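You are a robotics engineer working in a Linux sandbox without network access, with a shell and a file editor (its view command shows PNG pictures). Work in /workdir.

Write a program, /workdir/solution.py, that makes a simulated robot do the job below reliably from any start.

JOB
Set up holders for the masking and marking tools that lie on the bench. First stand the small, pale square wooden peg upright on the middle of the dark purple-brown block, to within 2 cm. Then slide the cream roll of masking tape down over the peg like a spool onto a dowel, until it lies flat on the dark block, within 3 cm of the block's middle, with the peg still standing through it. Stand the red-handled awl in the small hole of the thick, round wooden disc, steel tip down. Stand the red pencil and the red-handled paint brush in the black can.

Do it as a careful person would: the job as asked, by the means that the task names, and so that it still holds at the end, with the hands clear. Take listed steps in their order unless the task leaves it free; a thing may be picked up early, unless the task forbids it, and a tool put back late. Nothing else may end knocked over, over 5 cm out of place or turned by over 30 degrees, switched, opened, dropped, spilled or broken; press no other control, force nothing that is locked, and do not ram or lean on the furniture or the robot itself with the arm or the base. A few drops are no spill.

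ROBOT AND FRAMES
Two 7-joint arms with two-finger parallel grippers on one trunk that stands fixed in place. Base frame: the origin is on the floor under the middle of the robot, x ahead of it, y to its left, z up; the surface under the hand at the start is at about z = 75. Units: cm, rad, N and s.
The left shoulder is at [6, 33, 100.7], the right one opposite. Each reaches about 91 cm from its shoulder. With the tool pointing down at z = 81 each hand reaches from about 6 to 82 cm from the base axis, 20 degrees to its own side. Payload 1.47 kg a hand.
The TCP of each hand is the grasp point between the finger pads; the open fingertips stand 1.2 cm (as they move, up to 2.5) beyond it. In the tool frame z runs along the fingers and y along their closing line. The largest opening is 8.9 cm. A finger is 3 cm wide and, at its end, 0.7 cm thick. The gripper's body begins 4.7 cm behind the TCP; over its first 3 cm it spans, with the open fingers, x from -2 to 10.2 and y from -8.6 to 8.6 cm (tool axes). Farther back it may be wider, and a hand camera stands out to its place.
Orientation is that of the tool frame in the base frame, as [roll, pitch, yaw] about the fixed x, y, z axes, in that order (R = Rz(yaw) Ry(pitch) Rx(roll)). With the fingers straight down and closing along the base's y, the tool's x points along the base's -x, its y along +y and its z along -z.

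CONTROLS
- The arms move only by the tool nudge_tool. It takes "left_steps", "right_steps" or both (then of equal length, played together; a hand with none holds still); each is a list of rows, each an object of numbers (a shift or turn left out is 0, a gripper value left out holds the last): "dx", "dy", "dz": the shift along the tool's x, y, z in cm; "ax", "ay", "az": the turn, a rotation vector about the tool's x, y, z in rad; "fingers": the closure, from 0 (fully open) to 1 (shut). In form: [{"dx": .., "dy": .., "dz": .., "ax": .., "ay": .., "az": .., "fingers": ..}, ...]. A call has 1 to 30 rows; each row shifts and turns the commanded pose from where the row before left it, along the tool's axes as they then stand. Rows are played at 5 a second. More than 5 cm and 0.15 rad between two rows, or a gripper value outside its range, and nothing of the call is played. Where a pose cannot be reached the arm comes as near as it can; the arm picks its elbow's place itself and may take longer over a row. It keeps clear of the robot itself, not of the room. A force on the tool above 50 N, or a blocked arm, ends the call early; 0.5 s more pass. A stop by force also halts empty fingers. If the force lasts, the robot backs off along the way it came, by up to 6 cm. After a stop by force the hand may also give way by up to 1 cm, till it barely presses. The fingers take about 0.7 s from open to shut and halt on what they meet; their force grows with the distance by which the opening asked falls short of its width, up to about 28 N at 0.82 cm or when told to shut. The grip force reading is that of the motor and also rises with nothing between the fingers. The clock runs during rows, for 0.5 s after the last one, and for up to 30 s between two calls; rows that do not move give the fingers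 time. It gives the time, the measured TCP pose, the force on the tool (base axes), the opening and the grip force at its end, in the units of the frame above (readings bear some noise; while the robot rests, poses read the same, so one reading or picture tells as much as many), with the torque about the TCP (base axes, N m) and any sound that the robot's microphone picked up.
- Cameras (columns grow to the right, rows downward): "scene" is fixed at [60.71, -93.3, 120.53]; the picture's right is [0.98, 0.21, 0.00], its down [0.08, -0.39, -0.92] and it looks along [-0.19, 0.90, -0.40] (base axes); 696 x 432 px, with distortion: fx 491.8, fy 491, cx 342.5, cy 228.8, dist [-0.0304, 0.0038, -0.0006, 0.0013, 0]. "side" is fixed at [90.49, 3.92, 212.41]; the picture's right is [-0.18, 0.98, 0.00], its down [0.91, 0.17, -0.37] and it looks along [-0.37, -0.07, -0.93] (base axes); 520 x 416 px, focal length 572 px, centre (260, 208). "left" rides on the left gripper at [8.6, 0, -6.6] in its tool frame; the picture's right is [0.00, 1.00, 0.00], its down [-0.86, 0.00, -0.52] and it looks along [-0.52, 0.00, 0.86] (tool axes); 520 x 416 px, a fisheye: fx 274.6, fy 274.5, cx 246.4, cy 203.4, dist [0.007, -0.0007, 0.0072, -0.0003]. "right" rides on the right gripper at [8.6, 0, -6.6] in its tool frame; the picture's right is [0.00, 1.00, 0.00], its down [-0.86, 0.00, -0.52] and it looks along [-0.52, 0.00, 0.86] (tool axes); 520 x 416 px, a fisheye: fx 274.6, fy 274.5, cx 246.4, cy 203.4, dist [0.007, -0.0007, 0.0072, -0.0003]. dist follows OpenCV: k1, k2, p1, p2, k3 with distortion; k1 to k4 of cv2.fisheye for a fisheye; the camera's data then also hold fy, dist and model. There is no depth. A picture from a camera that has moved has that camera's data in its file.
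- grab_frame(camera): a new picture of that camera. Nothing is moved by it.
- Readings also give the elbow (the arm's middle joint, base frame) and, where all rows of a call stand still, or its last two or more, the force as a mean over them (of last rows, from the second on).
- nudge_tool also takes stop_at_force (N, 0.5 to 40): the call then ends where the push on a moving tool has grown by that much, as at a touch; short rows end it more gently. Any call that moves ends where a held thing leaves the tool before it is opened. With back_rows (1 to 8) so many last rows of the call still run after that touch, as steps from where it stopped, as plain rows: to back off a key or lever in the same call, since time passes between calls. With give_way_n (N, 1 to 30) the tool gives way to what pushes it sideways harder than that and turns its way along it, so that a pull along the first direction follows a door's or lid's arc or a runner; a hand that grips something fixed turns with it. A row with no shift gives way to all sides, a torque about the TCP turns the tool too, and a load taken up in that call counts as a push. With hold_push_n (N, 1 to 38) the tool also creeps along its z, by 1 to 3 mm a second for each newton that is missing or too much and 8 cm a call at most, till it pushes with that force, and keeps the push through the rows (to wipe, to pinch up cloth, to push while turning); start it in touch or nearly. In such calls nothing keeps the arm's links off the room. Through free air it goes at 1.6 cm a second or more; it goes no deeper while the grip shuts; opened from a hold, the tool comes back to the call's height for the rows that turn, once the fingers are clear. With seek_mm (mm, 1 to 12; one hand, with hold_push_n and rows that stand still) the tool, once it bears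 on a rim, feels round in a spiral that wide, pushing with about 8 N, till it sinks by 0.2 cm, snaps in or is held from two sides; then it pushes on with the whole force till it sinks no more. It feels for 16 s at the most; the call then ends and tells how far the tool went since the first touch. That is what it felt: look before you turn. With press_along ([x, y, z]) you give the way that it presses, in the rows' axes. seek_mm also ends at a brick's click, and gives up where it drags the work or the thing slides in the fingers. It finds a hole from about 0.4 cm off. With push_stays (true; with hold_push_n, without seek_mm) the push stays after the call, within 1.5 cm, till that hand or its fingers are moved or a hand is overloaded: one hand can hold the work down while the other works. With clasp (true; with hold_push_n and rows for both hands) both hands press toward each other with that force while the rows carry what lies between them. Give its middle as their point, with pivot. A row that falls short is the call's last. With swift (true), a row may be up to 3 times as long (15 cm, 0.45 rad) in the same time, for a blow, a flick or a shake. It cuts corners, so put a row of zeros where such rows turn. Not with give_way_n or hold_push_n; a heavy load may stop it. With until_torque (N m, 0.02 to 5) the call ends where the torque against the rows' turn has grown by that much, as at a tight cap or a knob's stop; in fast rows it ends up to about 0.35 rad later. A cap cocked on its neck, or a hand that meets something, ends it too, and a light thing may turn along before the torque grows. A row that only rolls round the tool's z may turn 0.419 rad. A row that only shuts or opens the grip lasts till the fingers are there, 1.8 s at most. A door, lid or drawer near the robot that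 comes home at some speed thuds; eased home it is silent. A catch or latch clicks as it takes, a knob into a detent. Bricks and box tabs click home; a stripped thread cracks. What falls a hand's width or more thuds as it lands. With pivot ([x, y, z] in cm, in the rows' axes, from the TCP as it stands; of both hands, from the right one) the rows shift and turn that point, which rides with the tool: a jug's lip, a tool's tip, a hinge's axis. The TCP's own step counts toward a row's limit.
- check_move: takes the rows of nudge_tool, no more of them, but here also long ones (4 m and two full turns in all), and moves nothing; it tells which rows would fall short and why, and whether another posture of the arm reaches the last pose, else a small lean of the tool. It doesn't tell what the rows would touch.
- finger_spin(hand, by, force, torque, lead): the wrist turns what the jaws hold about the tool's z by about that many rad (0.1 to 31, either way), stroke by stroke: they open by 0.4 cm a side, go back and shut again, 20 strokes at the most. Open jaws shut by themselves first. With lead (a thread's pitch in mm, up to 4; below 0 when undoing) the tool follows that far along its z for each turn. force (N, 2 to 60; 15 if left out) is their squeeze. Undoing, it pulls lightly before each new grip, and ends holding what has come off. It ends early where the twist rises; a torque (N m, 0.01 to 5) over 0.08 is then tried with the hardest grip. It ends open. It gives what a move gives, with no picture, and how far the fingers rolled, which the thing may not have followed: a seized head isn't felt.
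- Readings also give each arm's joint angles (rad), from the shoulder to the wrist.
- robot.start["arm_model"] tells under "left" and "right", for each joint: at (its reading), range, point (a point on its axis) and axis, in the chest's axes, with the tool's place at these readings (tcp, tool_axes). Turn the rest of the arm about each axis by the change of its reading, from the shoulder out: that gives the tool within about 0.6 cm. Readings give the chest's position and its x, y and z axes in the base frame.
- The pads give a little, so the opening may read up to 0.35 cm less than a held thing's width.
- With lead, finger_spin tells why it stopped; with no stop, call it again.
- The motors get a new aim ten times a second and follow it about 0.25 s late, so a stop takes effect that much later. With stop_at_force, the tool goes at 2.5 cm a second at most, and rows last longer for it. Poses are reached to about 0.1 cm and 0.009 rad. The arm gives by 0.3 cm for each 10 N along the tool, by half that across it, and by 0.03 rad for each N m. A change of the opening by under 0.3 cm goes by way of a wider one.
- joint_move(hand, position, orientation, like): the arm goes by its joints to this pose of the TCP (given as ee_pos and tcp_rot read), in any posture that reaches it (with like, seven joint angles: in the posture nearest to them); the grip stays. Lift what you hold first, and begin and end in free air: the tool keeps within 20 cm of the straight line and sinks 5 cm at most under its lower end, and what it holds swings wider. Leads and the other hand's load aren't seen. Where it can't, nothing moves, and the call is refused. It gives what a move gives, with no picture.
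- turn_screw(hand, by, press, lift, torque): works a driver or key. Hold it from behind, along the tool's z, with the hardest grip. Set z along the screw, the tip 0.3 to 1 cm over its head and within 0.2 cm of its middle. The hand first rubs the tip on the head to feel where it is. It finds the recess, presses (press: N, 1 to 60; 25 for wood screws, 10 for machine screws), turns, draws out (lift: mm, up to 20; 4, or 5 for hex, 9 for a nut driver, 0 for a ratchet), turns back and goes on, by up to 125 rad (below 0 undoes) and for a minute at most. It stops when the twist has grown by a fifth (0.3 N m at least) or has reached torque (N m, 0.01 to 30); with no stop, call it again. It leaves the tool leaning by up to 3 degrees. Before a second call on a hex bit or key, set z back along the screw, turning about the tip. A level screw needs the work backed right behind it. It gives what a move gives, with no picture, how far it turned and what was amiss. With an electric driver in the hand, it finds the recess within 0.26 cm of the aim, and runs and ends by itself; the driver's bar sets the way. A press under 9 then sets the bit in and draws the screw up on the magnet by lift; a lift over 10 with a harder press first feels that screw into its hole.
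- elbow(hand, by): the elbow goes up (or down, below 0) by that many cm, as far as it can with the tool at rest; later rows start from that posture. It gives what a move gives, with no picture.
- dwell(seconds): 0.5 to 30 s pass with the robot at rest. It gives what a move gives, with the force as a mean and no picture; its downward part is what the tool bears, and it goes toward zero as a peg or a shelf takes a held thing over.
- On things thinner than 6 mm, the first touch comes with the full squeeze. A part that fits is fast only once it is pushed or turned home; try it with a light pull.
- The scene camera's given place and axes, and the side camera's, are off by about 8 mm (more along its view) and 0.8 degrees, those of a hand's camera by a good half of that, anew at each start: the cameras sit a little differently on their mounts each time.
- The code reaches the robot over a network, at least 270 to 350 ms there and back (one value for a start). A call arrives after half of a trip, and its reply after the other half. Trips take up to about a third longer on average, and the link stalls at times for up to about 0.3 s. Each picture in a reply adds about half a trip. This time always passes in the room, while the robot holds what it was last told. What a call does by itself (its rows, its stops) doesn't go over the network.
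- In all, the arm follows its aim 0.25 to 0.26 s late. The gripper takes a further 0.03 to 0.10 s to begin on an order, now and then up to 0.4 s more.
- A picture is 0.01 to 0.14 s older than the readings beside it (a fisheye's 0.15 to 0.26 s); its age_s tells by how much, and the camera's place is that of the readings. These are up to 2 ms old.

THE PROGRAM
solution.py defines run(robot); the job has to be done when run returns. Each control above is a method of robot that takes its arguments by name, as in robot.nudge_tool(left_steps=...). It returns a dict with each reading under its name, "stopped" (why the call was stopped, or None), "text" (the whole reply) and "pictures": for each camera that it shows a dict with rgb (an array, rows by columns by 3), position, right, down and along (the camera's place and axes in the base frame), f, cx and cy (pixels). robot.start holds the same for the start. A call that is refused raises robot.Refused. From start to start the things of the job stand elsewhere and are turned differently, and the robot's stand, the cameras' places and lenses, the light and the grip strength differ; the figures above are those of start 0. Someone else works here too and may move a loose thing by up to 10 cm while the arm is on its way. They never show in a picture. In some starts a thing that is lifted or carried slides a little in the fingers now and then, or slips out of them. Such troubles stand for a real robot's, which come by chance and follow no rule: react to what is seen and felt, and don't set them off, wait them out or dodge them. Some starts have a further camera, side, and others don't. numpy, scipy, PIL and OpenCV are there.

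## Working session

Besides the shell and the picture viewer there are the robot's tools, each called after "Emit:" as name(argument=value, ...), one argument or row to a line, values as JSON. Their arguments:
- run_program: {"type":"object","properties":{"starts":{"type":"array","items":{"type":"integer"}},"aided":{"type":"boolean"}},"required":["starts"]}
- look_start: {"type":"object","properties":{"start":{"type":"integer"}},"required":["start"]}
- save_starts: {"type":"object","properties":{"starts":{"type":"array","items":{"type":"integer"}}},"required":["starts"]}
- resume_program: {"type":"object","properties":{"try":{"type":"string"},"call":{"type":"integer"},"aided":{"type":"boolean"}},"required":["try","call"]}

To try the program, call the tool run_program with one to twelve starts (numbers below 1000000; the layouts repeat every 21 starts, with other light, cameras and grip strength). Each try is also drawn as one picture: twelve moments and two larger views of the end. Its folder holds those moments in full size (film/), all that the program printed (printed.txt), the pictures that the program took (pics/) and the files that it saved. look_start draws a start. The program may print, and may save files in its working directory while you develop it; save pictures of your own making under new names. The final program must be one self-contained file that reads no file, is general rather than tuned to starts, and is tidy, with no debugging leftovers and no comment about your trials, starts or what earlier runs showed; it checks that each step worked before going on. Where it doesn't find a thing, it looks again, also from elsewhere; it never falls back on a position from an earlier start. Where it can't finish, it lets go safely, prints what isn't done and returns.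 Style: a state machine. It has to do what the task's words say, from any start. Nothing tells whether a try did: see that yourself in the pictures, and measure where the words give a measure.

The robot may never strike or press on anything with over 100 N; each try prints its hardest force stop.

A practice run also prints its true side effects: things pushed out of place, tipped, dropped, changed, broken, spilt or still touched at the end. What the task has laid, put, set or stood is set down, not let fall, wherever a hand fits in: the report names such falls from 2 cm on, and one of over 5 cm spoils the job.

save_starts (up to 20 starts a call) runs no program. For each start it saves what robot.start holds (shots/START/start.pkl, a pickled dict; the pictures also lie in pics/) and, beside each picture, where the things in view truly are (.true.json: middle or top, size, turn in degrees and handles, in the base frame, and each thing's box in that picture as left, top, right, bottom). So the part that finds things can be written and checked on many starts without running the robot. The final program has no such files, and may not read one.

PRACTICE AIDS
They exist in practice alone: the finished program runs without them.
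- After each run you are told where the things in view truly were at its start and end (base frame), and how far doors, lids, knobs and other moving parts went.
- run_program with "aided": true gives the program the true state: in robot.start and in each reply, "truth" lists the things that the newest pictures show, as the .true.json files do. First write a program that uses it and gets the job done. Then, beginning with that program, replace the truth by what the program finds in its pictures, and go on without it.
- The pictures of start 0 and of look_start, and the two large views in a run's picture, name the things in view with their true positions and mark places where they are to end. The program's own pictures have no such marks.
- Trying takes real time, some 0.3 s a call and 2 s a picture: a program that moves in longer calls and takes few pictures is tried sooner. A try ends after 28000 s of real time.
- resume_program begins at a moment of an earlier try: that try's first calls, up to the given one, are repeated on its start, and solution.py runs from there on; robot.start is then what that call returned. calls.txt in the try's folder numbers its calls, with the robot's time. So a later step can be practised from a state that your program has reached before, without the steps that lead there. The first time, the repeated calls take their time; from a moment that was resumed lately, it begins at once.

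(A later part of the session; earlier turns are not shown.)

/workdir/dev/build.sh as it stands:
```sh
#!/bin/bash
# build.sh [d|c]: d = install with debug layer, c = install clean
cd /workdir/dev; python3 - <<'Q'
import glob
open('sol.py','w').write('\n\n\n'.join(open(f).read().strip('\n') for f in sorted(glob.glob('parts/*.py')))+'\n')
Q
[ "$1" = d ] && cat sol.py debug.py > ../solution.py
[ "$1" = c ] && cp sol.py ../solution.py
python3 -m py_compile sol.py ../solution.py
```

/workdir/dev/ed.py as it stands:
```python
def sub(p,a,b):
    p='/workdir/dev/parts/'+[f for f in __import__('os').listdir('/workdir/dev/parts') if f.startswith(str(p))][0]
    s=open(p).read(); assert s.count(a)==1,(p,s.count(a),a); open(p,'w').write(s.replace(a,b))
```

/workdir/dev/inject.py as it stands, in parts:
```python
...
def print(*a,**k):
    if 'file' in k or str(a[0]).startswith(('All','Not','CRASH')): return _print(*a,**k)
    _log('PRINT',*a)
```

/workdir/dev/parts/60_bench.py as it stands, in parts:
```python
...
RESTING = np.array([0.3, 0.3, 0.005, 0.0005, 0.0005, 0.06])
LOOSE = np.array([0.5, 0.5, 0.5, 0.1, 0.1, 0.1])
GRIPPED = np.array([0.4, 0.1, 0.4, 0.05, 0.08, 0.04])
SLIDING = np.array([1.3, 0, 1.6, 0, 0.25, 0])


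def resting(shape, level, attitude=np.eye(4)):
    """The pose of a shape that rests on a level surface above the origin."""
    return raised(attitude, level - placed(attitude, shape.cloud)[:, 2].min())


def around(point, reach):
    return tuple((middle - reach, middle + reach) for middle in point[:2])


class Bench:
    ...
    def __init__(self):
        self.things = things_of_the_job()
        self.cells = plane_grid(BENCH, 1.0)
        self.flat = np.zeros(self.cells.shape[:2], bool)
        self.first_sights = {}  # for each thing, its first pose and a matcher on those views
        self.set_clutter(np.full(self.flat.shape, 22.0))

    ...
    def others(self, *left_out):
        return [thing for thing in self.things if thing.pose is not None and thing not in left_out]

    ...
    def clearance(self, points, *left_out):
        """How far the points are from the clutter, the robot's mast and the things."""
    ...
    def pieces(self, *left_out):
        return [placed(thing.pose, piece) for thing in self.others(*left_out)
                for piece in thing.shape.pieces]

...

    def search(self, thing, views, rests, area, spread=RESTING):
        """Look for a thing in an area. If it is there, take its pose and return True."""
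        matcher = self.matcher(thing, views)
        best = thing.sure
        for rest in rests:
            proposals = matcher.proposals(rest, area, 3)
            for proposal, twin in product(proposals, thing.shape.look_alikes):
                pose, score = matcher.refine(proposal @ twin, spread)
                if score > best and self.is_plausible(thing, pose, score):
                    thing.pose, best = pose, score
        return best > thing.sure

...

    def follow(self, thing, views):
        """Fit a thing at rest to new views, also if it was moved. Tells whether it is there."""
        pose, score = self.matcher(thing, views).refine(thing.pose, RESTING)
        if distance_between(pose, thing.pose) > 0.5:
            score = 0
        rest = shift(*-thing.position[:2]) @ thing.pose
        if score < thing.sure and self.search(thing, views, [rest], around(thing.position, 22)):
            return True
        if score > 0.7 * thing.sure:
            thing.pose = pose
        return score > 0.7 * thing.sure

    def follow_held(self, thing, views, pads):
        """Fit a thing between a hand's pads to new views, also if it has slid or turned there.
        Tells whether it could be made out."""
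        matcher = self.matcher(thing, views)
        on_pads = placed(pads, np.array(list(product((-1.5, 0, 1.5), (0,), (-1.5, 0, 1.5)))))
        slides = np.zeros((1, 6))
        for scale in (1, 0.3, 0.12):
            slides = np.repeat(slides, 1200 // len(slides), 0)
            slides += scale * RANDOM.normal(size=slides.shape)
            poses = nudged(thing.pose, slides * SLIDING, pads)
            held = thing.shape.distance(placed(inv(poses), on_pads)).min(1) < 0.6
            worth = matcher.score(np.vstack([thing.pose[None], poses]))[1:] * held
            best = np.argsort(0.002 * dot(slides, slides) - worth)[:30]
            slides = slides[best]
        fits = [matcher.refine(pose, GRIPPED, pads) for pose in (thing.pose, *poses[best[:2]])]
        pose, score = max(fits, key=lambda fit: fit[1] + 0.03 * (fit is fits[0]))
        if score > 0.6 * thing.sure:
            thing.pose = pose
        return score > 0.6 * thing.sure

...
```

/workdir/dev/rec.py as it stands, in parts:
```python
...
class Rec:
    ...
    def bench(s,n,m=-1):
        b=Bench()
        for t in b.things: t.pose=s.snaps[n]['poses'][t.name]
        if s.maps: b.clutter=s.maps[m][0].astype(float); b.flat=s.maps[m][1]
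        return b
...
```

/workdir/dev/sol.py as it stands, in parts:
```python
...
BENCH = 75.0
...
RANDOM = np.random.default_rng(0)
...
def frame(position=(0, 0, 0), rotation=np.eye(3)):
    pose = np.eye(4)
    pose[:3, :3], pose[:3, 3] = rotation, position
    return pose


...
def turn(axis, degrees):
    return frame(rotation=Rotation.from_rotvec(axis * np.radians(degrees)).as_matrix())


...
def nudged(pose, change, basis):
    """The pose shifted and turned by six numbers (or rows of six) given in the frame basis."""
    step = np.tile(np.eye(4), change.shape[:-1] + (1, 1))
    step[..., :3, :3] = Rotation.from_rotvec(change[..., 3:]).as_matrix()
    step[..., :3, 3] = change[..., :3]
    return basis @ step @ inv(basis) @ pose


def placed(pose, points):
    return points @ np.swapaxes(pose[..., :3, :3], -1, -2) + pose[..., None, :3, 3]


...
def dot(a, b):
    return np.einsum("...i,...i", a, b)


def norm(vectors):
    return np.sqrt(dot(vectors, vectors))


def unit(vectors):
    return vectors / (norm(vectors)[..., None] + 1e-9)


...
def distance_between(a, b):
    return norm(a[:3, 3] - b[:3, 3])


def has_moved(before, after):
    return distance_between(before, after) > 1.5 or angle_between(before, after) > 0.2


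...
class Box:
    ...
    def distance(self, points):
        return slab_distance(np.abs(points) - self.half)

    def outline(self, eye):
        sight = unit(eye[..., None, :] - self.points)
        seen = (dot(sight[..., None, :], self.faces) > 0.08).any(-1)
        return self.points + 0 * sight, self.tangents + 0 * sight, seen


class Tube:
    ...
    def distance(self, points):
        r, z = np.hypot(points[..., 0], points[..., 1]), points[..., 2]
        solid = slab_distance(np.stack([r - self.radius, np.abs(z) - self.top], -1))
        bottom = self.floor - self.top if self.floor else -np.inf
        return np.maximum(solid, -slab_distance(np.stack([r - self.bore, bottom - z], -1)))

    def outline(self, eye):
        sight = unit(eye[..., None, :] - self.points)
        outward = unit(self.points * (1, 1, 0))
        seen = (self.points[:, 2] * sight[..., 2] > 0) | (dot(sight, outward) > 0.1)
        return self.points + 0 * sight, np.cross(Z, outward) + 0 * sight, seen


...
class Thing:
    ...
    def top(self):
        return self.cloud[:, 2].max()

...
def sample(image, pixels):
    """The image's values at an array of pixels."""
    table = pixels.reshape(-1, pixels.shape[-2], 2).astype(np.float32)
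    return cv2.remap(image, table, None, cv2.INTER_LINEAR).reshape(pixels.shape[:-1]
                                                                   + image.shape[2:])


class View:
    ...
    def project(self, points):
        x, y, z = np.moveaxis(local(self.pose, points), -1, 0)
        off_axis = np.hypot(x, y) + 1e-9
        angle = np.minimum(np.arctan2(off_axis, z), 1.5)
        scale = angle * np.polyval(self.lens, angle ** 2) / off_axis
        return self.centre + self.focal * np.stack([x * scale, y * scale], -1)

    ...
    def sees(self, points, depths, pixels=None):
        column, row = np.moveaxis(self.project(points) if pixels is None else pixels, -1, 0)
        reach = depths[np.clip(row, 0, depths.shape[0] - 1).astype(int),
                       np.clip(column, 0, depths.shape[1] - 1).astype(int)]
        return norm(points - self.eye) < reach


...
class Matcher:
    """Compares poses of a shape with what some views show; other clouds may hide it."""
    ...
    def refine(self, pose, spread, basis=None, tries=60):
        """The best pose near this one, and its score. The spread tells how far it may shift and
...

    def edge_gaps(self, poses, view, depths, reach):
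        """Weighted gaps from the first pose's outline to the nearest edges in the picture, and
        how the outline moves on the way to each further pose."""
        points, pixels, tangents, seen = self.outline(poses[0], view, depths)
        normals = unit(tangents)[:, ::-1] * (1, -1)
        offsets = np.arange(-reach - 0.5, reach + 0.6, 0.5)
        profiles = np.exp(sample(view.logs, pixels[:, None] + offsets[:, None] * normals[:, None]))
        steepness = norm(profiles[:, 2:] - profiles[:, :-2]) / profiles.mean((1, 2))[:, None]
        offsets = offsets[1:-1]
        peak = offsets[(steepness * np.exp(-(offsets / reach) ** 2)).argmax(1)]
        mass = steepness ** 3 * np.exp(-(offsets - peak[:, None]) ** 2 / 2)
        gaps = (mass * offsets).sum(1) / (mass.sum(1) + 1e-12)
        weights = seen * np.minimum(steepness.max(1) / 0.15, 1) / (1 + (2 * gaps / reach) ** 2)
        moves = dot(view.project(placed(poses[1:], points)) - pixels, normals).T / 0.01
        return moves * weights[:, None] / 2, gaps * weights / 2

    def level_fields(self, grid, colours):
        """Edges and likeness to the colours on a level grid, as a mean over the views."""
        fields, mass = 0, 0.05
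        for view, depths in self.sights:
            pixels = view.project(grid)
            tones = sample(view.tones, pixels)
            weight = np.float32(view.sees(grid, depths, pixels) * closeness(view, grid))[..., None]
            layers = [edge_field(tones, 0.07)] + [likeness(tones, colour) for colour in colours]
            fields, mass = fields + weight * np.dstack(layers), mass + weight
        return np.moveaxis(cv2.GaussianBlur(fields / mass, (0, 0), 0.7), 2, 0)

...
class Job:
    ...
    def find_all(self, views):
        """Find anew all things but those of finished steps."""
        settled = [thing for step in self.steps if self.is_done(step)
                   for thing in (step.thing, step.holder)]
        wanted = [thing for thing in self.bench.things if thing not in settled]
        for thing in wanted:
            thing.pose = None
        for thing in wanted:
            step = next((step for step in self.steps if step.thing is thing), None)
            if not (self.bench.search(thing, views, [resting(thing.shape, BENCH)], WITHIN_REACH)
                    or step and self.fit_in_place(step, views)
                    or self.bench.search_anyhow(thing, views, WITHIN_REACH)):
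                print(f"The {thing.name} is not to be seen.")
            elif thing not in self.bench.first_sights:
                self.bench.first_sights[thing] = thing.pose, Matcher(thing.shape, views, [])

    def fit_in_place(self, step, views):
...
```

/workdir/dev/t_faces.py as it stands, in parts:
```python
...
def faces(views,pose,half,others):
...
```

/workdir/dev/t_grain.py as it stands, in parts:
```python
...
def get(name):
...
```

View /tmp/m.png

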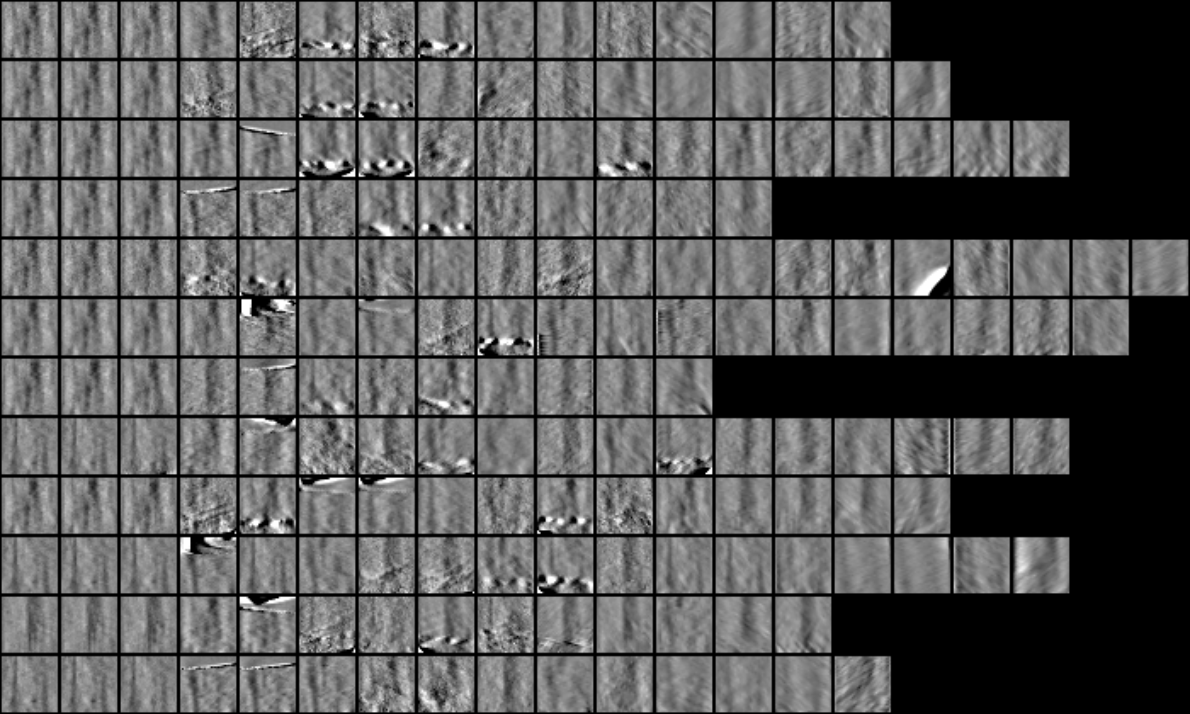

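```bash
cd /workdir/dev; cat > t_grain2.py <<'Q'
from t_grain import *
names=[d.split('/')[-1] for d in sorted(glob.glob('/workdir/runs/01[34]_start*'))]
def prof(ps):
    tot=np.zeros((2,33))
    for p in ps:
        if p['facing']>.3 and p['seen'].mean()>.6:
            r=p['im']-ndimage.gaussian_filter1d(p['im'],4,axis=1,mode='nearest')
            r=np.median(r[p['seen'].all(1)],0) if p['seen'].all(1).sum()>8 else np.zeros(33)
            tot[p['q']%2]+=np.clip(r,-.03,.03)*p['facing']/p['d']**2*400
    return tot
def test(ref,t):
    ref=unit(ref); 
    s=[max((ref*t[:,::f]).sum(),(ref[::-1]*t[:,::f]).sum()) for f in (1,-1)]
    return s[0]-s[1]
for n in names:
    d=get(n); fol=[i for i,e in enumerate(d) if e[1]=='follow'][:2]
    ref=prof([p for e in d[:fol[1]+1] for p in e[-1]]); ref0=prof(d[0][-1])
    rest=[e for e in d[fol[1]+1:] if (e[1]!='grip' and n>'014') or (e[1]=='locate' and n<'014')][:3]
    print(n[-3:],' '.join(f"{e[1][0]}{'L' if abs(e[3][2,2])<.5 else 'U'} {100*test(ref,prof(e[-1])):+.1f}/{100*test(ref0,prof(e[-1])):+.1f}" for e in rest), end=' ')
    if n>'014':
        g=[l for l in open(f'/workdir/runs/{n}/log.txt') if ']  grip [' in l]; print('held end',g[1].split(' z ')[1].split(' goal')[0],end='')
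    print()
Q
python3 t_grain2.py
```

```text
300 lU +1.4/+1.4 lU +2.0/+2.4 lU +1.9/+1.9 
301 lU +1.4/+1.4 lU +2.0/+2.3 lU +1.1/+1.1 
302 lU +0.7/+0.7 lU +2.2/+2.3 lU +1.5/+1.7 
303 lU +0.5/+0.7 lU +1.4/+1.7 lU +1.2/+1.7 
304 lU +0.8/+0.6 lU +1.4/+1.2 lU -0.0/-0.2 
305 lU +0.7/+0.7 lU +2.0/+1.9 
306 lU +1.4/+1.2 lU +1.6/+1.7 lU +1.1/+0.9 
307 lU +1.4/+1.9 lU +0.6/+0.1 lU +1.8/+1.8 
308 lU +1.4/+0.7 lU +2.3/+1.3 lU +2.7/+1.8 
309 lU +0.6/+0.5 lU +1.0/+0.8 lU +1.3/+1.3 
310 lU +0.7/+0.4 lU +1.5/+1.2 lU +1.8/+1.7 
311 lU +0.7/+0.9 lU +1.0/+1.1 lU +1.4/+1.5 
312 sL -1.7/-1.2 fL -2.4/-1.6 fL -6.3/-3.9 held end [-0.94, 0.0, -0.34]
313 sL -0.2/+0.7 fL -0.7/-0.1 fL -2.0/-0.2 held end [0.77, 0.0, 0.64]
314 sU -0.1/-0.1 fU +0.0/+0.0 fU -1.6/-1.6 held end [0.0, 0.0, -1.0]
315 sL -0.6/-0.6 fL -0.9/-1.0 fL -1.8/-2.3 held end [1.0, 0.0, -0.09]
316 sL +0.1/-0.0 fL +1.3/+0.1 fL -1.0/-7.4 held end [0.94, 0.0, 0.34]
317 sL -0.6/-2.2 fL -1.2/-1.7 fL -4.0/-3.4 held end [-1.0, 0.0, 0.09]
318  held end [0.0, 0.0, -1.0]
319 sL -0.6/+0.1 fL -1.6/-0.7 fL -4.2/-4.4 held end [-0.94, 0.0, -0.34]
320 sL -0.7/-0.6 fL +1.0/+1.3 fL +2.5/+2.6 held end [0.77, 0.0, 0.64]
321 sL -0.6/-0.6 sL -1.0/-1.0 sL -2.0/-2.2 held end [0.0, 0.0, -1.0]
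```

```bash
cd /workdir/dev; cat > t_grain3.py <<'Q'
from t_grain import *
rows=[]
for n in [d.split('/')[-1] for d in sorted(glob.glob('/workdir/runs/014_start*'))]:
    d=get(n); fol=[i for i,e in enumerate(d) if e[1]=='follow'][:2]
    def pick(es,k):
        ps=sorted([p for e in es for p in e[-1] if p['seen'].mean()>.6 and p['facing']>.3],key=lambda p:-p['facing']/p['d']**2)[:k]
        return [np.pad(np.clip(128+1800*(p['im']-ndimage.gaussian_filter(p['im'],(0,4),mode='nearest'))*p['seen'],0,255)[::-1],1) for p in ps]+[np.zeros((35,35))]*(k+1-len(ps))
    rows.append(np.hstack(pick(d[:fol[1]+1],7)+pick([e for e in d[fol[1]+1:] if e[1]!='grip'][:3],6)+pick([e for e in d[fol[1]+1:] if e[1]=='grip'],3)))
cv2.imwrite('/tmp/m.png',cv2.resize(np.vstack(rows).astype(np.uint8),None,fx=1.8,fy=1.8))
Q
python3 t_grain3.py; grep -E "\]  grip \[|peg.*tilt" ../runs/014_start315/log.txt | sed 's/moved \[[^]]*\] [0-9.]*deg//' | sed -n 4,14p | cut -c1-170
```

```text
[48 106s]  grip [0.0, 0.0, 1.9] x [-1.0, 0.0, 0.0] z [0.0, 0.0, -1.0] goal [59.3, 13.67, 80.8]
[59 126s]  #11 locate peg 0.0 []  at [50.33, 3.65, 91.32] x[0.57, 0.65, 0.5] z[-0.34, -0.37, 0.87] | true+0 err [-14.87, 3.85, 14.32] yaw -42.0 tilt 90
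[59 126s]  #12 search peg True (0.18, [0.33, 0.55, 0.57])  at [65.28, -0.09, 76.9] x[-0.74, 0.67, 0.0] z[0.67, 0.74, 0.0] | true+0 err [0.08, 0.11, -0.1] yaw -42.0 tilt 9
[63 136s]  #13 follow peg True [0.53]  at [65.13, -0.22, 76.9] x[-0.74, 0.67, 0.0] z[0.67, 0.74, 0.0] | true+0 err [-0.07, -0.02, -0.1] yaw -42.0 tilt 90
[65 142s]  #14 follow peg True [0.48]  at [65.13, -0.33, 76.9] x[-0.75, 0.66, 0.0] z[0.66, 0.75, 0.0] | true+0 err [-0.07, -0.13, -0.1] yaw -42.0 tilt 90
[70 155s]  grip [-1.89, 0.0, 0.17] x [0.0, -1.0, 0.0] z [1.0, 0.0, -0.09] goal [66.39, 1.09, 76.9]
[78 171s]  #15 grip peg True [0.38, 0.43, 0.43]  at [47.01, 1.09, 89.93] x[0.52, -0.86, 0.01] z[0.0, 0.01, 1.0] | true+0 err [-0.09, -0.01, -0.47] yaw 120.0 tilt 180
[81 177s]  #17 grip peg True [0.58, 0.58, 0.59]  at [47.59, 1.61, 85.71] x[0.51, -0.86, -0.03] z[0.03, -0.02, 1.0] | true+0 err [-0.11, 0.11, -0.09] yaw 119.0 tilt 179
[81 177s]  grip [-1.97, 0.23, 0.7] x [-0.02, -1.0, -0.02] z [0.99, -0.02, -0.1] goal [48.02, 1.56, 85.43]
[92 204s]  #20 locate peg 0.53 [0.53]  at [47.67, 1.5, 83.4] x[0.47, -0.88, 0.0] z[0.0, 0.0, 1.0] | true+0 err [-0.03, 0.2, 0.0] yaw 118.0 tilt 180
[104 238s]  grip [-3.0, 0.03, 2.24] x [-1.0, 0.0, 0.0] z [0.0, 0.1, -0.99] goal [49.47, -7.11, 77.73]
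```

View /tmp/m.png

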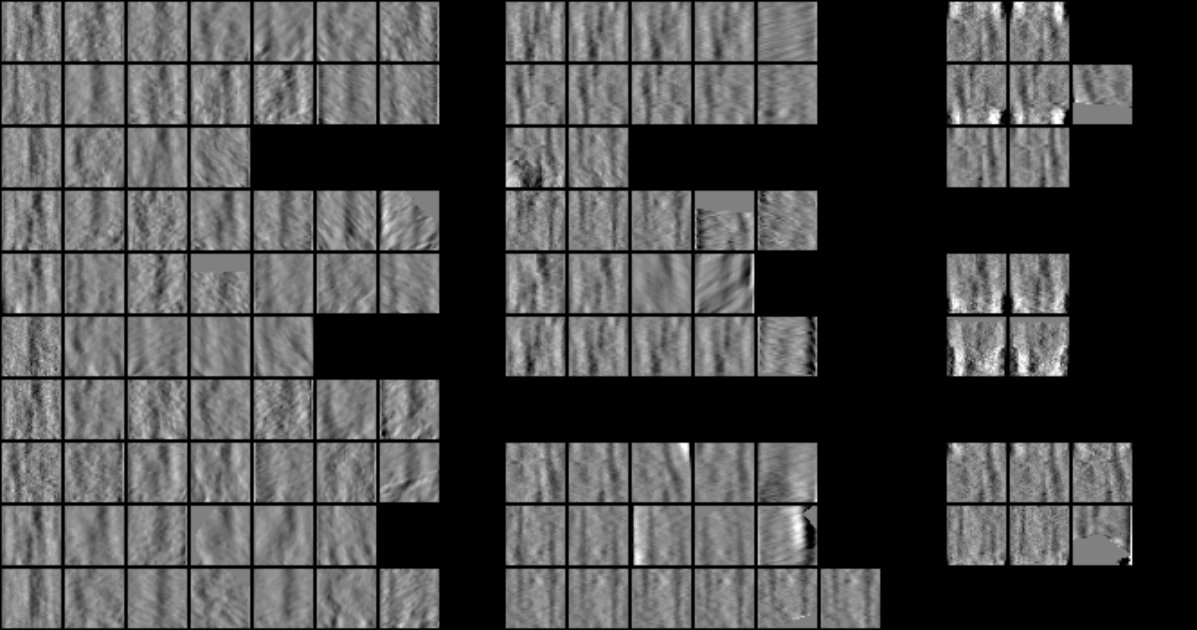

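```bash
cd /workdir/runs; for s in 312 313 314 315 316 317 319 320; do echo -n "$s: "; grep -E "(locate|follow|search|grip) peg.*tilt" 014_start$s/log.txt | sed 's/.* tilt //' | uniq | tr '\n' ' '; echo; done; ls 014_start315; python3 - <<'Q'
import sys; sys.path.insert(0,'/workdir/dev')
from rec import *
for s in (312,313,315,317,319):
    R=Rec(f'014_start{s}'); t=list(R.snaps.values())[-1]['truth']['peg']; print(s,t)
Q
```

```text
312: 0 90 180 179 180 
313: 0 90 180 177 180 
314: 0 180 
315: 0 90 180 179 180 
316: 0 90 180 177 180 
317: 0 90 0 2 0 
319: 0 98 169 175 180 
320: 0 89 176 179 180 
calls.txt
film
film.png
log.txt
ov
pics
printed.txt
rec.pkl
solution.py
312 {'name': 'upright wood block', 'centre': [26.6, 0.0, 83.4], 'size': [3.8, 4.1, 7.8], 'yaw': -150.0, 'tilt': 180, 'foot_top_z': [79.5, 87.3], 'call': 492}
313 {'name': 'upright wood block', 'centre': [29.1, 16.0, 83.4], 'size': [3.8, 4.1, 7.8], 'yaw': -173.0, 'tilt': 180, 'foot_top_z': [79.5, 87.3], 'call': 458}
315 {'name': 'upright wood block', 'centre': [47.7, 1.3, 83.4], 'size': [3.8, 4.1, 7.8], 'yaw': 118.0, 'tilt': 180, 'foot_top_z': [79.5, 87.3], 'call': 451}
317 {'name': 'upright wood block', 'centre': [38.8, 7.0, 83.4], 'size': [3.8, 4.1, 7.8], 'yaw': 12.0, 'tilt': 0, 'foot_top_z': [79.5, 87.3], 'call': 347}
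319 {'name': 'upright wood block', 'centre': [25.9, 5.2, 83.4], 'size': [3.8, 4.1, 7.8], 'yaw': -168.0, 'tilt': 180, 'foot_top_z': [79.5, 87.3], 'call': 366}
```

```bash
cd /workdir/dev; cat > t_grain4.py <<'Q'
from t_grain import *
names=[d.split('/')[-1] for d in sorted(glob.glob('/workdir/runs/01[34]_start*'))]
D={n:get(n) for n in names}
TRUE={'312':-1,'313':1,'314':-1,'315':-1,'316':1,'317':-1,'319':-1,'320':1}
def prof(ps,s1,s2,pw,minf):
    tot=np.zeros((2,33)); mass=np.zeros(2)+1e-9
    for p in ps:
        if p['facing']>minf and p['seen'].mean()>.9:
            m=p['im'].mean(0)
            r=ndimage.gaussian_filter1d(m,s1,mode='nearest')-ndimage.gaussian_filter1d(m,s2,mode='nearest')
            r=r*np.hanning(35)[1:-1]**.5
            tot[p['q']%2]+=unit(r)*(p['facing']*20/p['d'])**pw; mass[p['q']%2]+=(p['facing']*20/p['d'])**pw
    return tot,mass
def test(ref,t,sh):
    ref=unit(ref[0]); t=unit(t[0][t[1].argmax()])
    s=[max((ref@np.roll(t[::f],k)).max() for k in range(-sh,sh+1)) for f in (1,-1)]
    return s[0]-s[1]
res=[]
for par in product((.5,1),(2,3,4),(1,2),(.2,.35),(0,1)):
    out=[];lying=[]
    for n,d in D.items():
        fol=[i for i,e in enumerate(d) if e[1]=='follow'][:2]
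        ref=prof([p for e in d[:fol[1]+1] for p in e[-1]],*par[:4])
        if n<'014': out+=[test(ref,prof(e[-1],*par[:4]),par[4]) for e in d if e[1]=='locate']
        elif n[-3:] in TRUE: lying.append([TRUE[n[-3:]]*test(ref,prof(e[-1],*par[:4]),par[4]) for e in [e for e in d[fol[1]+1:] if e[1]!='grip'][:3]])
    out=np.array(out); lying=np.array(lying)
    res.append(((out>0).mean()+(lying>0).mean()+lying.mean()/3,par,round((out>0).mean(),2),lying.round(2).T.tolist()))
res.sort(reverse=True)
for r in res[:4]+res[24:25]: print(r[1:])
Q
python3 t_grain4.py
```

```text
((1, 2, 1, 0.2, 0), np.float64(1.0), [[1.06, 0.06, 0.3, 0.38, 0.73, 0.7, 0.16, 0.17], [1.12, -0.14, 0.31, 0.31, 0.65, 0.79, 0.37, 0.6], [1.09, -0.16, 0.35, 0.3, 0.34, 0.8, 0.0, 0.43]])
((0.5, 2, 1, 0.2, 0), np.float64(1.0), [[1.08, 0.05, 0.25, 0.32, 0.75, 0.76, 0.16, 0.1], [1.06, -0.12, 0.35, 0.25, 0.56, 0.85, 0.36, 0.49], [1.03, -0.17, 0.34, 0.18, 0.36, 0.8, 0.09, 0.34]])
((1, 2, 2, 0.2, 0), np.float64(1.0), [[1.07, 0.04, 0.27, 0.34, 0.68, 0.42, 0.13, 0.07], [1.12, -0.11, 0.31, 0.28, 0.68, 0.55, 0.5, 0.55], [1.11, -0.15, 0.31, 0.25, 0.41, 0.63, 0.22, 0.38]])
((1, 2, 1, 0.2, 1), np.float64(1.0), [[0.9, 0.13, 0.39, 0.31, 0.63, 0.56, 0.21, 0.17], [0.98, -0.07, 0.23, 0.26, 0.66, 0.61, 0.47, 0.49], [0.85, -0.1, 0.18, 0.48, 0.23, 0.65, 0.17, 0.37]])
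((0.5, 4, 1, 0.2, 1), np.float64(0.97), [[0.53, -0.04, 0.43, 0.48, 0.42, 0.5, 0.18, 0.57], [0.6, -0.24, 0.02, 0.44, 0.57, 0.64, 0.31, 0.79], [0.55, -0.22, -0.06, 0.65, 0.23, 0.68, 0.18, 0.35]])
```

```bash
cd /workdir/dev; sed -i 's/ref=prof(\[p for e in d\[:fol\[1\]+1\] for p in e\[-1\]\],\*par\[:4\])/ref=prof(d[0][-1],*par[:4])/; s/for r in res\[:4\]+res\[24:25\]/for r in res[:3]+[r for r in res if r[1]==(1,2,1,.2,0)]/' t_grain4.py; python3 t_grain4.py
```

```text
((0.5, 2, 1, 0.2, 0), np.float64(1.0), [[0.9, 0.04, 0.26, 0.39, 0.62, 0.91, -0.01, 0.17], [0.85, -0.14, 0.35, 0.33, 0.19, 0.93, 0.11, 0.57], [0.76, -0.04, 0.46, 0.25, -0.0, 0.87, 0.01, 0.41]])
((0.5, 2, 2, 0.2, 0), np.float64(1.0), [[0.89, 0.06, 0.31, 0.35, 0.59, 0.84, -0.08, 0.1], [0.86, -0.11, 0.35, 0.3, 0.16, 0.89, 0.15, 0.54], [0.78, -0.0, 0.46, 0.22, -0.01, 0.81, 0.04, 0.39]])
((1, 2, 2, 0.2, 0), np.float64(1.0), [[0.83, 0.04, 0.27, 0.42, 0.59, 0.85, -0.14, 0.16], [0.86, -0.14, 0.31, 0.34, 0.13, 0.89, 0.12, 0.62], [0.81, -0.05, 0.37, 0.36, -0.09, 0.83, 0.02, 0.45]])
((1, 2, 1, 0.2, 0), np.float64(1.0), [[0.85, 0.03, 0.28, 0.46, 0.61, 0.91, -0.07, 0.25], [0.89, -0.17, 0.31, 0.37, 0.16, 0.88, 0.08, 0.65], [0.83, -0.1, 0.37, 0.39, -0.08, 0.83, -0.02, 0.46]])
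```

```bash
cd /workdir/dev; cp -r parts parts_013; PYTHONPATH=. python3 - <<'Q'
from ed import sub
# ---- matcher: roam + grain
sub(50,'''    def edge_gaps(self''','''    def roam(self, pose, spread, basis, count, allowed=lambda poses: 1):
        """The most promising of the allowed poses in a wide spread around this one."""
        changes = np.zeros((1, 6))
        for scale in (1, 0.3, 0.12):
            changes = np.repeat(changes, count // len(changes), 0)
            changes += scale * RANDOM.normal(size=changes.shape)
            poses = nudged(pose, changes * spread, basis)
            worth = self.score(np.vstack([pose[None], poses]))[1:] * allowed(poses)
            best = np.argsort(0.002 * dot(changes, changes) - worth)[:count // 40]
            changes = changes[best]
        return poses[best]

    def edge_gaps(self''')
sub(50,'''    def level_fields(self''','''    def grain(self, pose):
        """How the streaks of the wood run across each of a box's two pairs of long faces."""
        across, along = np.meshgrid(*[np.linspace(-0.8, 0.8, 33)] * 2)
        face, streaks = np.dstack([np.ones_like(across), across, along]), np.zeros((2, 33))
        for (view, depths), quarter in product(self.sights, range(4)):
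            facing = turn(Z, 90 * quarter)
            points = placed(pose, placed(facing, face) * self.shape.half)
            sight = view.eye - points[16, 16]
            slant = dot(unit(sight), (pose @ facing)[:3, 0])
            if slant > 0.2 and norm(sight) < 50 and view.sees(points, depths).mean() > 0.9:
                light = sample(view.tones, view.project(points))[..., 0].mean(0)
                fine, coarse = (ndimage.gaussian_filter1d(light, s, mode="nearest") for s in (1, 2))
                streaks[quarter % 2] += (unit((fine - coarse) * np.hanning(33) ** 0.5)
                                         * slant / norm(sight))
        return streaks

    def level_fields(self''')
# ---- bench
sub(60,'''SLIDING = np.array([1.3, 0, 1.6, 0, 0.25, 0])
''','''SLIDING = np.array([1.3, 0, 1.6, 0, 0.25, 0])
TUMBLING = np.array([1.2, 1.2, 1.2, 0.4, 0.4, 0.2])
''')
sub(60,'''        self.first_sights = {}  # for each thing, its first pose and a matcher on those views
''','''        # For each thing, the poses and matchers with which it was seen at its first place.
        self.first_sights = {thing: [] for thing in self.things}
''')
s=open('parts/60_bench.py').read()
a=s.index('    def search(self'); b=s.index('    def follow(self')
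s=s[:a]+'''    def search(self, thing, views, rests, area, tumbled=False):
        """Look for a thing in an area. If it is there, take its pose and return True."""
        matcher, fits = self.matcher(thing, views), []
        for rest in rests:
            proposals = matcher.proposals(rest, area, 3)
            for proposal, twin in product(proposals, thing.shape.look_alikes):
                fits.append(matcher.refine(proposal @ twin, RESTING))
                if tumbled:
                    guess = matcher.roam(proposal @ twin, TUMBLING, frame(proposal[:3, 3]), 600)[0]
                    pose, score = matcher.refine(guess, LOOSE)
                    fits.append((pose, score - 0.04))
        for pose, score in sorted(fits, key=lambda fit: -fit[1]):
            if score > thing.sure and self.is_plausible(thing, pose, score):
                thing.pose = pose
                if thing.name == "peg" and abs(pose[2, 2]) < 0.7:
                    self.tell_ends_apart(thing, matcher)
                self.note_sight(thing, matcher)
                return True
        return False

    def search_anyhow(self, thing, views, area):
        """Look for a thing that may have fallen over, or may lie or lean on something."""
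        attitudes = [np.eye(4)] + ([turn(Y, 90)] if thing.name == "peg" else [])
        rests = [resting(thing.shape, BENCH + level, attitude)
                 for level in (0, 2.3, 4.5, 9) for attitude in attitudes]
        return self.search(thing, views, rests, area, tumbled=True)

    def note_sight(self, thing, matcher):
        sights = self.first_sights[thing]
        if not sights or not has_moved(sights[0][0], thing.pose) and len(sights) < 4:
            sights.append((thing.pose, matcher))

    def is_plausible(self, thing, pose, score):
        """A match has to rest on something and must not be a part of another thing, nor a mere
        look-alike that already lay there when the thing was first seen elsewhere."""
        cloud, spots = placed(pose, thing.shape.cloud), placed(pose, thing.shape.spots)
        height = cloud[:, 2].min() - BENCH
        if height < -0.5 or min(height, self.clearance(cloud, thing).min()) > 0.7:
            return False
        if any((other.distance(spots) < 0).mean() > 0.2
               or other.lies_on_bench and other.distance(cloud).min() < -0.5
               for other in self.others(thing)):
            return False
        return all(distance_between(origin, pose) < 9 or first.refine(pose, LOOSE)[1] < 0.75 * score
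                   for origin, first in self.first_sights[thing][:1])

    def tell_ends_apart(self, peg, matcher):
        """Turn the pose of a peg that lies so that, by its grain, the former top is its top."""
        before = unit(sum((first.grain(pose) for pose, first in self.first_sights[peg]),
                          np.zeros((2, 33))))
        now = max(matcher.grain(peg.pose), key=norm)
        if (before @ now[::-1]).max() > (before @ now).max():
            peg.pose = peg.pose @ turn(X, 180)

'''+s[b:]
open('parts/60_bench.py','w').write(s)
sub(60,'''        pose, score = self.matcher(thing, views).refine(thing.pose, RESTING)
''','''        matcher = self.matcher(thing, views)
        pose, score = matcher.refine(thing.pose, RESTING)
''')
sub(60,'''            thing.pose = pose
        return score > 0.7 * thing.sure
''','''            thing.pose = pose
            self.note_sight(thing, matcher)
        return score > 0.7 * thing.sure
''')
sub(60,'''        slides = np.zeros((1, 6))
        for scale in (1, 0.3, 0.12):
            slides = np.repeat(slides, 1200 // len(slides), 0)
            slides += scale * RANDOM.normal(size=slides.shape)
            poses = nudged(thing.pose, slides * SLIDING, pads)
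            held = thing.shape.distance(placed(inv(poses), on_pads)).min(1) < 0.6
            worth = matcher.score(np.vstack([thing.pose[None], poses]))[1:] * held
            best = np.argsort(0.002 * dot(slides, slides) - worth)[:30]
            slides = slides[best]
        fits = [matcher.refine(pose, GRIPPED, pads) for pose in (thing.pose, *poses[best[:2]])]
''','''
        def are_held(poses):
            return thing.shape.distance(placed(inv(poses), on_pads)).min(1) < 0.6

        slid = matcher.roam(thing.pose, SLIDING, pads, 1200, are_held)
        fits = [matcher.refine(pose, GRIPPED, pads) for pose in (thing.pose, *slid[:2])]
''')
sub(90,'''            elif thing not in self.bench.first_sights:
                self.bench.first_sights[thing] = thing.pose, Matcher(thing.shape, views, [])
''','')
Q
bash build.sh; cat > t_fallen.py <<'Q'
from rec import *
import re,time
def one(name):
    R=Rec(name); out=[]; log=open(R.dir+'/log.txt').read()
    surv={}
    for n,s in R.snaps.items():
        if s['name'] not in surv and len(s['calls'])>8: surv[s['name']]=n
    V=R.views(min(surv.values()))
    for call,th in re.findall(r'\[(\d+) \d+s\] INJECT (\w+)',log):
        ns=[n for n,s in R.snaps.items() if s['name']==th and s['tag']=='search' and s['calls'][0]>int(call) and len(s['calls'])<=4 and s['calls'][-1]<int(call)+25]
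        n=max([k for k in ns if R.snaps[k]['calls'][0]==R.snaps[ns[0]]['calls'][0]],key=lambda k:len(R.snaps[k]['calls'])); s=R.snaps[n]; b=R.bench(n,0); t=b[th]; t.pose=s['before']
        b.first_sights[t]=[(R.snaps[surv[th]]['poses'][th],Matcher(t.shape,V,R.bench(surv[th]).pieces(t)))]
        if th=='peg':
            for k in [k for k,q in R.snaps.items() if q['name']=='peg' and q['tag']=='follow'][:2]: b.first_sights[t].append((R.snaps[k]['poses']['peg'],Matcher(t.shape,R.views(k),[])))
        views=R.views(n); t0=time.time(); ok=b.search_anyhow(t,views,around(t.position,28)); tr=s['truth'][th]
        old=norm(s['poses'][th][:3,3]-tr['centre']); e=norm(t.position-tr['centre']); ax=t.pose[2,0] if isinstance(t.shape,Rod) else t.pose[2,2]
        sc=b.matcher(t,views).score(t.pose[None])[0]
        if th=='peg' or not ok or e>.35 or old>.35 or t.bottom>75.01 or t.bottom<74.99:
            out.append(f"{name[-3:]} #{n} {th} v{len(views)} {ok} sc {sc:.2f} err {e:.1f} (old {old:.1f}) true {tr['centre']} tilt {tr['tilt']} axz {ax:.2f} bot {t.bottom:.1f} t{time.time()-t0:.0f}"+(f" same-end {dot(t.pose[:3,2],s['poses'][th][:3,2]):.0f}" if th=='peg' else ''))
    return '\n'.join(out)
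if __name__=='__main__':
    from multiprocessing import Pool
    with Pool(2) as p:
        for o in p.imap(one,[d.split('/')[-1] for a in sys.argv[1:] for d in sorted(glob.glob('/workdir/runs/'+a))]): print(o,flush=True)
Q
OMP_NUM_THREADS=1 OPENBLAS_NUM_THREADS=1 timeout 570 python3 t_fallen.py '014_start*'
```

```text
312 #16 peg v2 True sc 0.50 err 0.1 (old 0.1) true [41.8, 3.5, 76.9] tilt 90 axz -0.00 bot 74.8 t24 same-end -1
313 #12 peg v2 True sc 0.65 err 0.1 (old 0.2) true [44.9, 17.2, 76.9] tilt 90 axz 0.00 bot 75.0 t31 same-end 1
313 #61 pencil v4 False sc 0.04 err 15.5 (old 15.5) true [55.1, -15.2, 83.2] tilt 97 axz 0.71 bot 92.3 t24
314 #12 peg v2 True sc 0.53 err 0.1 (old 0.1) true [33.4, 26.7, 78.9] tilt 180 axz 1.00 bot 75.0 t23 same-end 1
315 #12 peg v2 True sc 0.58 err 0.2 (old 0.2) true [65.2, -0.2, 77.0] tilt 90 axz -0.00 bot 74.8 t21 same-end 1
315 #64 pencil v4 False sc 0.00 err 19.0 (old 19.0) true [59.4, -16.9, 82.5] tilt 71 axz -0.95 bot 93.4 t22
315 #93 brush v2 True sc 0.66 err 0.4 (old 0.3) true [45.3, -22.8, 75.7] tilt 0 axz -0.05 bot 75.1 t14
316 #15 peg v3 True sc 0.45 err 0.3 (old 0.3) true [42.9, -19.8, 76.9] tilt 90 axz -0.00 bot 74.8 t34 same-end 1
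316 #33 tape v4 False sc 0.05 err 9.3 (old 9.3) true [35.3, 4.8, 85.1] tilt 57 axz 1.00 bot 93.1 t8
316 #88 pencil v2 True sc 0.83 err 0.2 (old 1.8) true [61.2, -21.0, 76.0] tilt 44 axz 0.08 bot 75.1 t15
317 #12 peg v2 True sc 0.50 err 0.1 (old 0.1) true [50.5, 1.3, 76.9] tilt 90 axz 0.00 bot 75.0 t22 same-end -1
317 #26 tape v2 True sc 0.83 err 0.1 (old 0.1) true [39.7, 7.1, 80.7] tilt 0 axz 1.00 bot 79.5 t5
318 #18 peg v4 False sc 0.00 err 93.8 (old 93.8) true [32.3, -27.9, 1.9] tilt 90 axz 0.87 bot 86.6 t51 same-end 1
318 #67 awl v2 True sc 0.78 err 5.0 (old 13.1) true [43.9, -19.7, 79.8] tilt 127 axz -0.06 bot 74.6 t11
318 #147 brush v2 True sc 0.75 err 0.3 (old 0.4) true [53.1, -31.4, 75.6] tilt 179 axz 0.00 bot 75.0 t15
319 #12 peg v2 True sc 0.60 err 0.3 (old 0.6) true [40.9, -3.3, 77.5] tilt 98 axz -0.13 bot 74.6 t35 same-end -1
319 #28 tape v3 False sc 0.06 err 13.5 (old 13.5) true [31.6, 13.4, 78.5] tilt 26 axz 1.00 bot 90.3 t7
320 #12 peg v2 True sc 0.57 err 0.1 (old 0.5) true [53.9, -1.3, 77.3] tilt 89 axz 0.05 bot 74.8 t35 same-end 1
320 #26 tape v2 True sc 0.78 err 0.1 (old 0.7) true [45.6, 8.0, 76.9] tilt 7 axz 0.99 bot 75.0 t6
320 #44 awl v2 True sc 0.76 err 0.0 (old 0.0) true [53.4, -19.3, 80.0] tilt 89 axz -0.00 bot 79.5 t14
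321 #12 peg v2 True sc 0.62 err 1.3 (old 0.2) true [47.8, 10.6, 77.0] tilt 90 axz 0.35 bot 74.7 t32 same-end -1
321 #46 awl v2 False sc 0.07 err 91.1 (old 85.6) true [18.4, -14.5, 5.0] tilt 89 axz -0.68 bot 85.8 t12
321 #149 brush v2 True sc 0.73 err 0.4 (old 0.4) true [82.5, -15.2, 75.7] tilt 1 axz -0.00 bot 75.0 t18
```

```bash
cd /workdir/dev; cat > t_one.py <<'Q'
from rec import *
import re
ims=[]
for name,n in (('014_start318',67),('014_start319',28),('014_start316',33)):
    R=Rec(name); s=R.snaps[n]; b=R.bench(n,0); t=b[s['name']]; t.pose=s['before']; V=R.views(n); m=b.matcher(t,V); tr=np.array(s['truth'][t.name]['centre'])
    fits=[]
    for level in (0,2.3,4.5,9):
        for p,tw in product(m.proposals(resting(t.shape,BENCH+level),around(t.position,28),3),t.shape.look_alikes):
            p=p@tw; l=m.refine(p,RESTING)[1]; g=m.roam(p,TUMBLING,frame(p[:3,3]),600)[0]; q,sc=m.refine(g,LOOSE)
            fits.append((round(float(sc),2),level,round(float(l),2),round(float(norm(p[:3,3]-tr)),1),round(float(norm(q[:3,3]-tr)),1),b.is_plausible(t,q,sc),q))
    fits.sort(key=lambda f:-f[0]); print(name,[f[:6] for f in fits[:5]],'nearest',min(fits,key=lambda f:f[3])[:6])
    q=fits[0][-1]
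    for v in V[:2]:
        im=np.clip(np.exp(v.logs)-10,0,255).astype(np.uint8)[...,::-1].copy(); im=cv2.resize(im,None,fx=2,fy=2)
        _,px,_,seen=m.outline(q,v,m.sights[V.index(v)][1])
        for p,k in zip(px,seen): cv2.circle(im,tuple(int(2*a) for a in p),1,(0,255,0) if k else (255,0,0),-1)
        ims.append(cv2.getRectSubPix(im,(380,330),tuple(float(2*a) for a in v.project(tr))))
cv2.imwrite('/tmp/m.png',np.vstack([np.hstack(ims[0::2]),np.hstack(ims[1::2])]))
Q
python3 t_one.py
```

```text
014_start318 [(0.79, 0, 0.79, 4.6, 4.0, False), (0.79, 2.3, 0.59, 2.2, 4.2, False), (0.78, 0, 0.79, 4.6, 5.4, False), (0.78, 4.5, 0.52, 1.0, 0.2, True), (0.61, 0, 0.52, 23.6, 24.0, False)] nearest (0.78, 4.5, 0.52, 1.0, 0.2, True)
014_start319 [(0.55, 2.3, 0.42, 0.1, 0.2, True), (0.55, 4.5, 0.29, 2.6, 0.2, True), (0.54, 0, 0.37, 2.3, 0.2, True), (0.5, 2.3, 0.41, 24.3, 24.7, False), (0.43, 4.5, 0.3, 21.7, 23.7, False)] nearest (0.55, 2.3, 0.42, 0.1, 0.2, True)
014_start316 [(0.41, 9, 0.22, 0.4, 0.1, True), (0.32, 4.5, 0.22, 4.5, 2.4, False), (0.25, 0, 0.11, 8.9, 9.2, False), (0.25, 2.3, 0.2, 6.9, 4.4, False), (0.24, 0, 0.17, 9.7, 9.4, False)] nearest (0.41, 9, 0.22, 0.4, 0.1, True)
```

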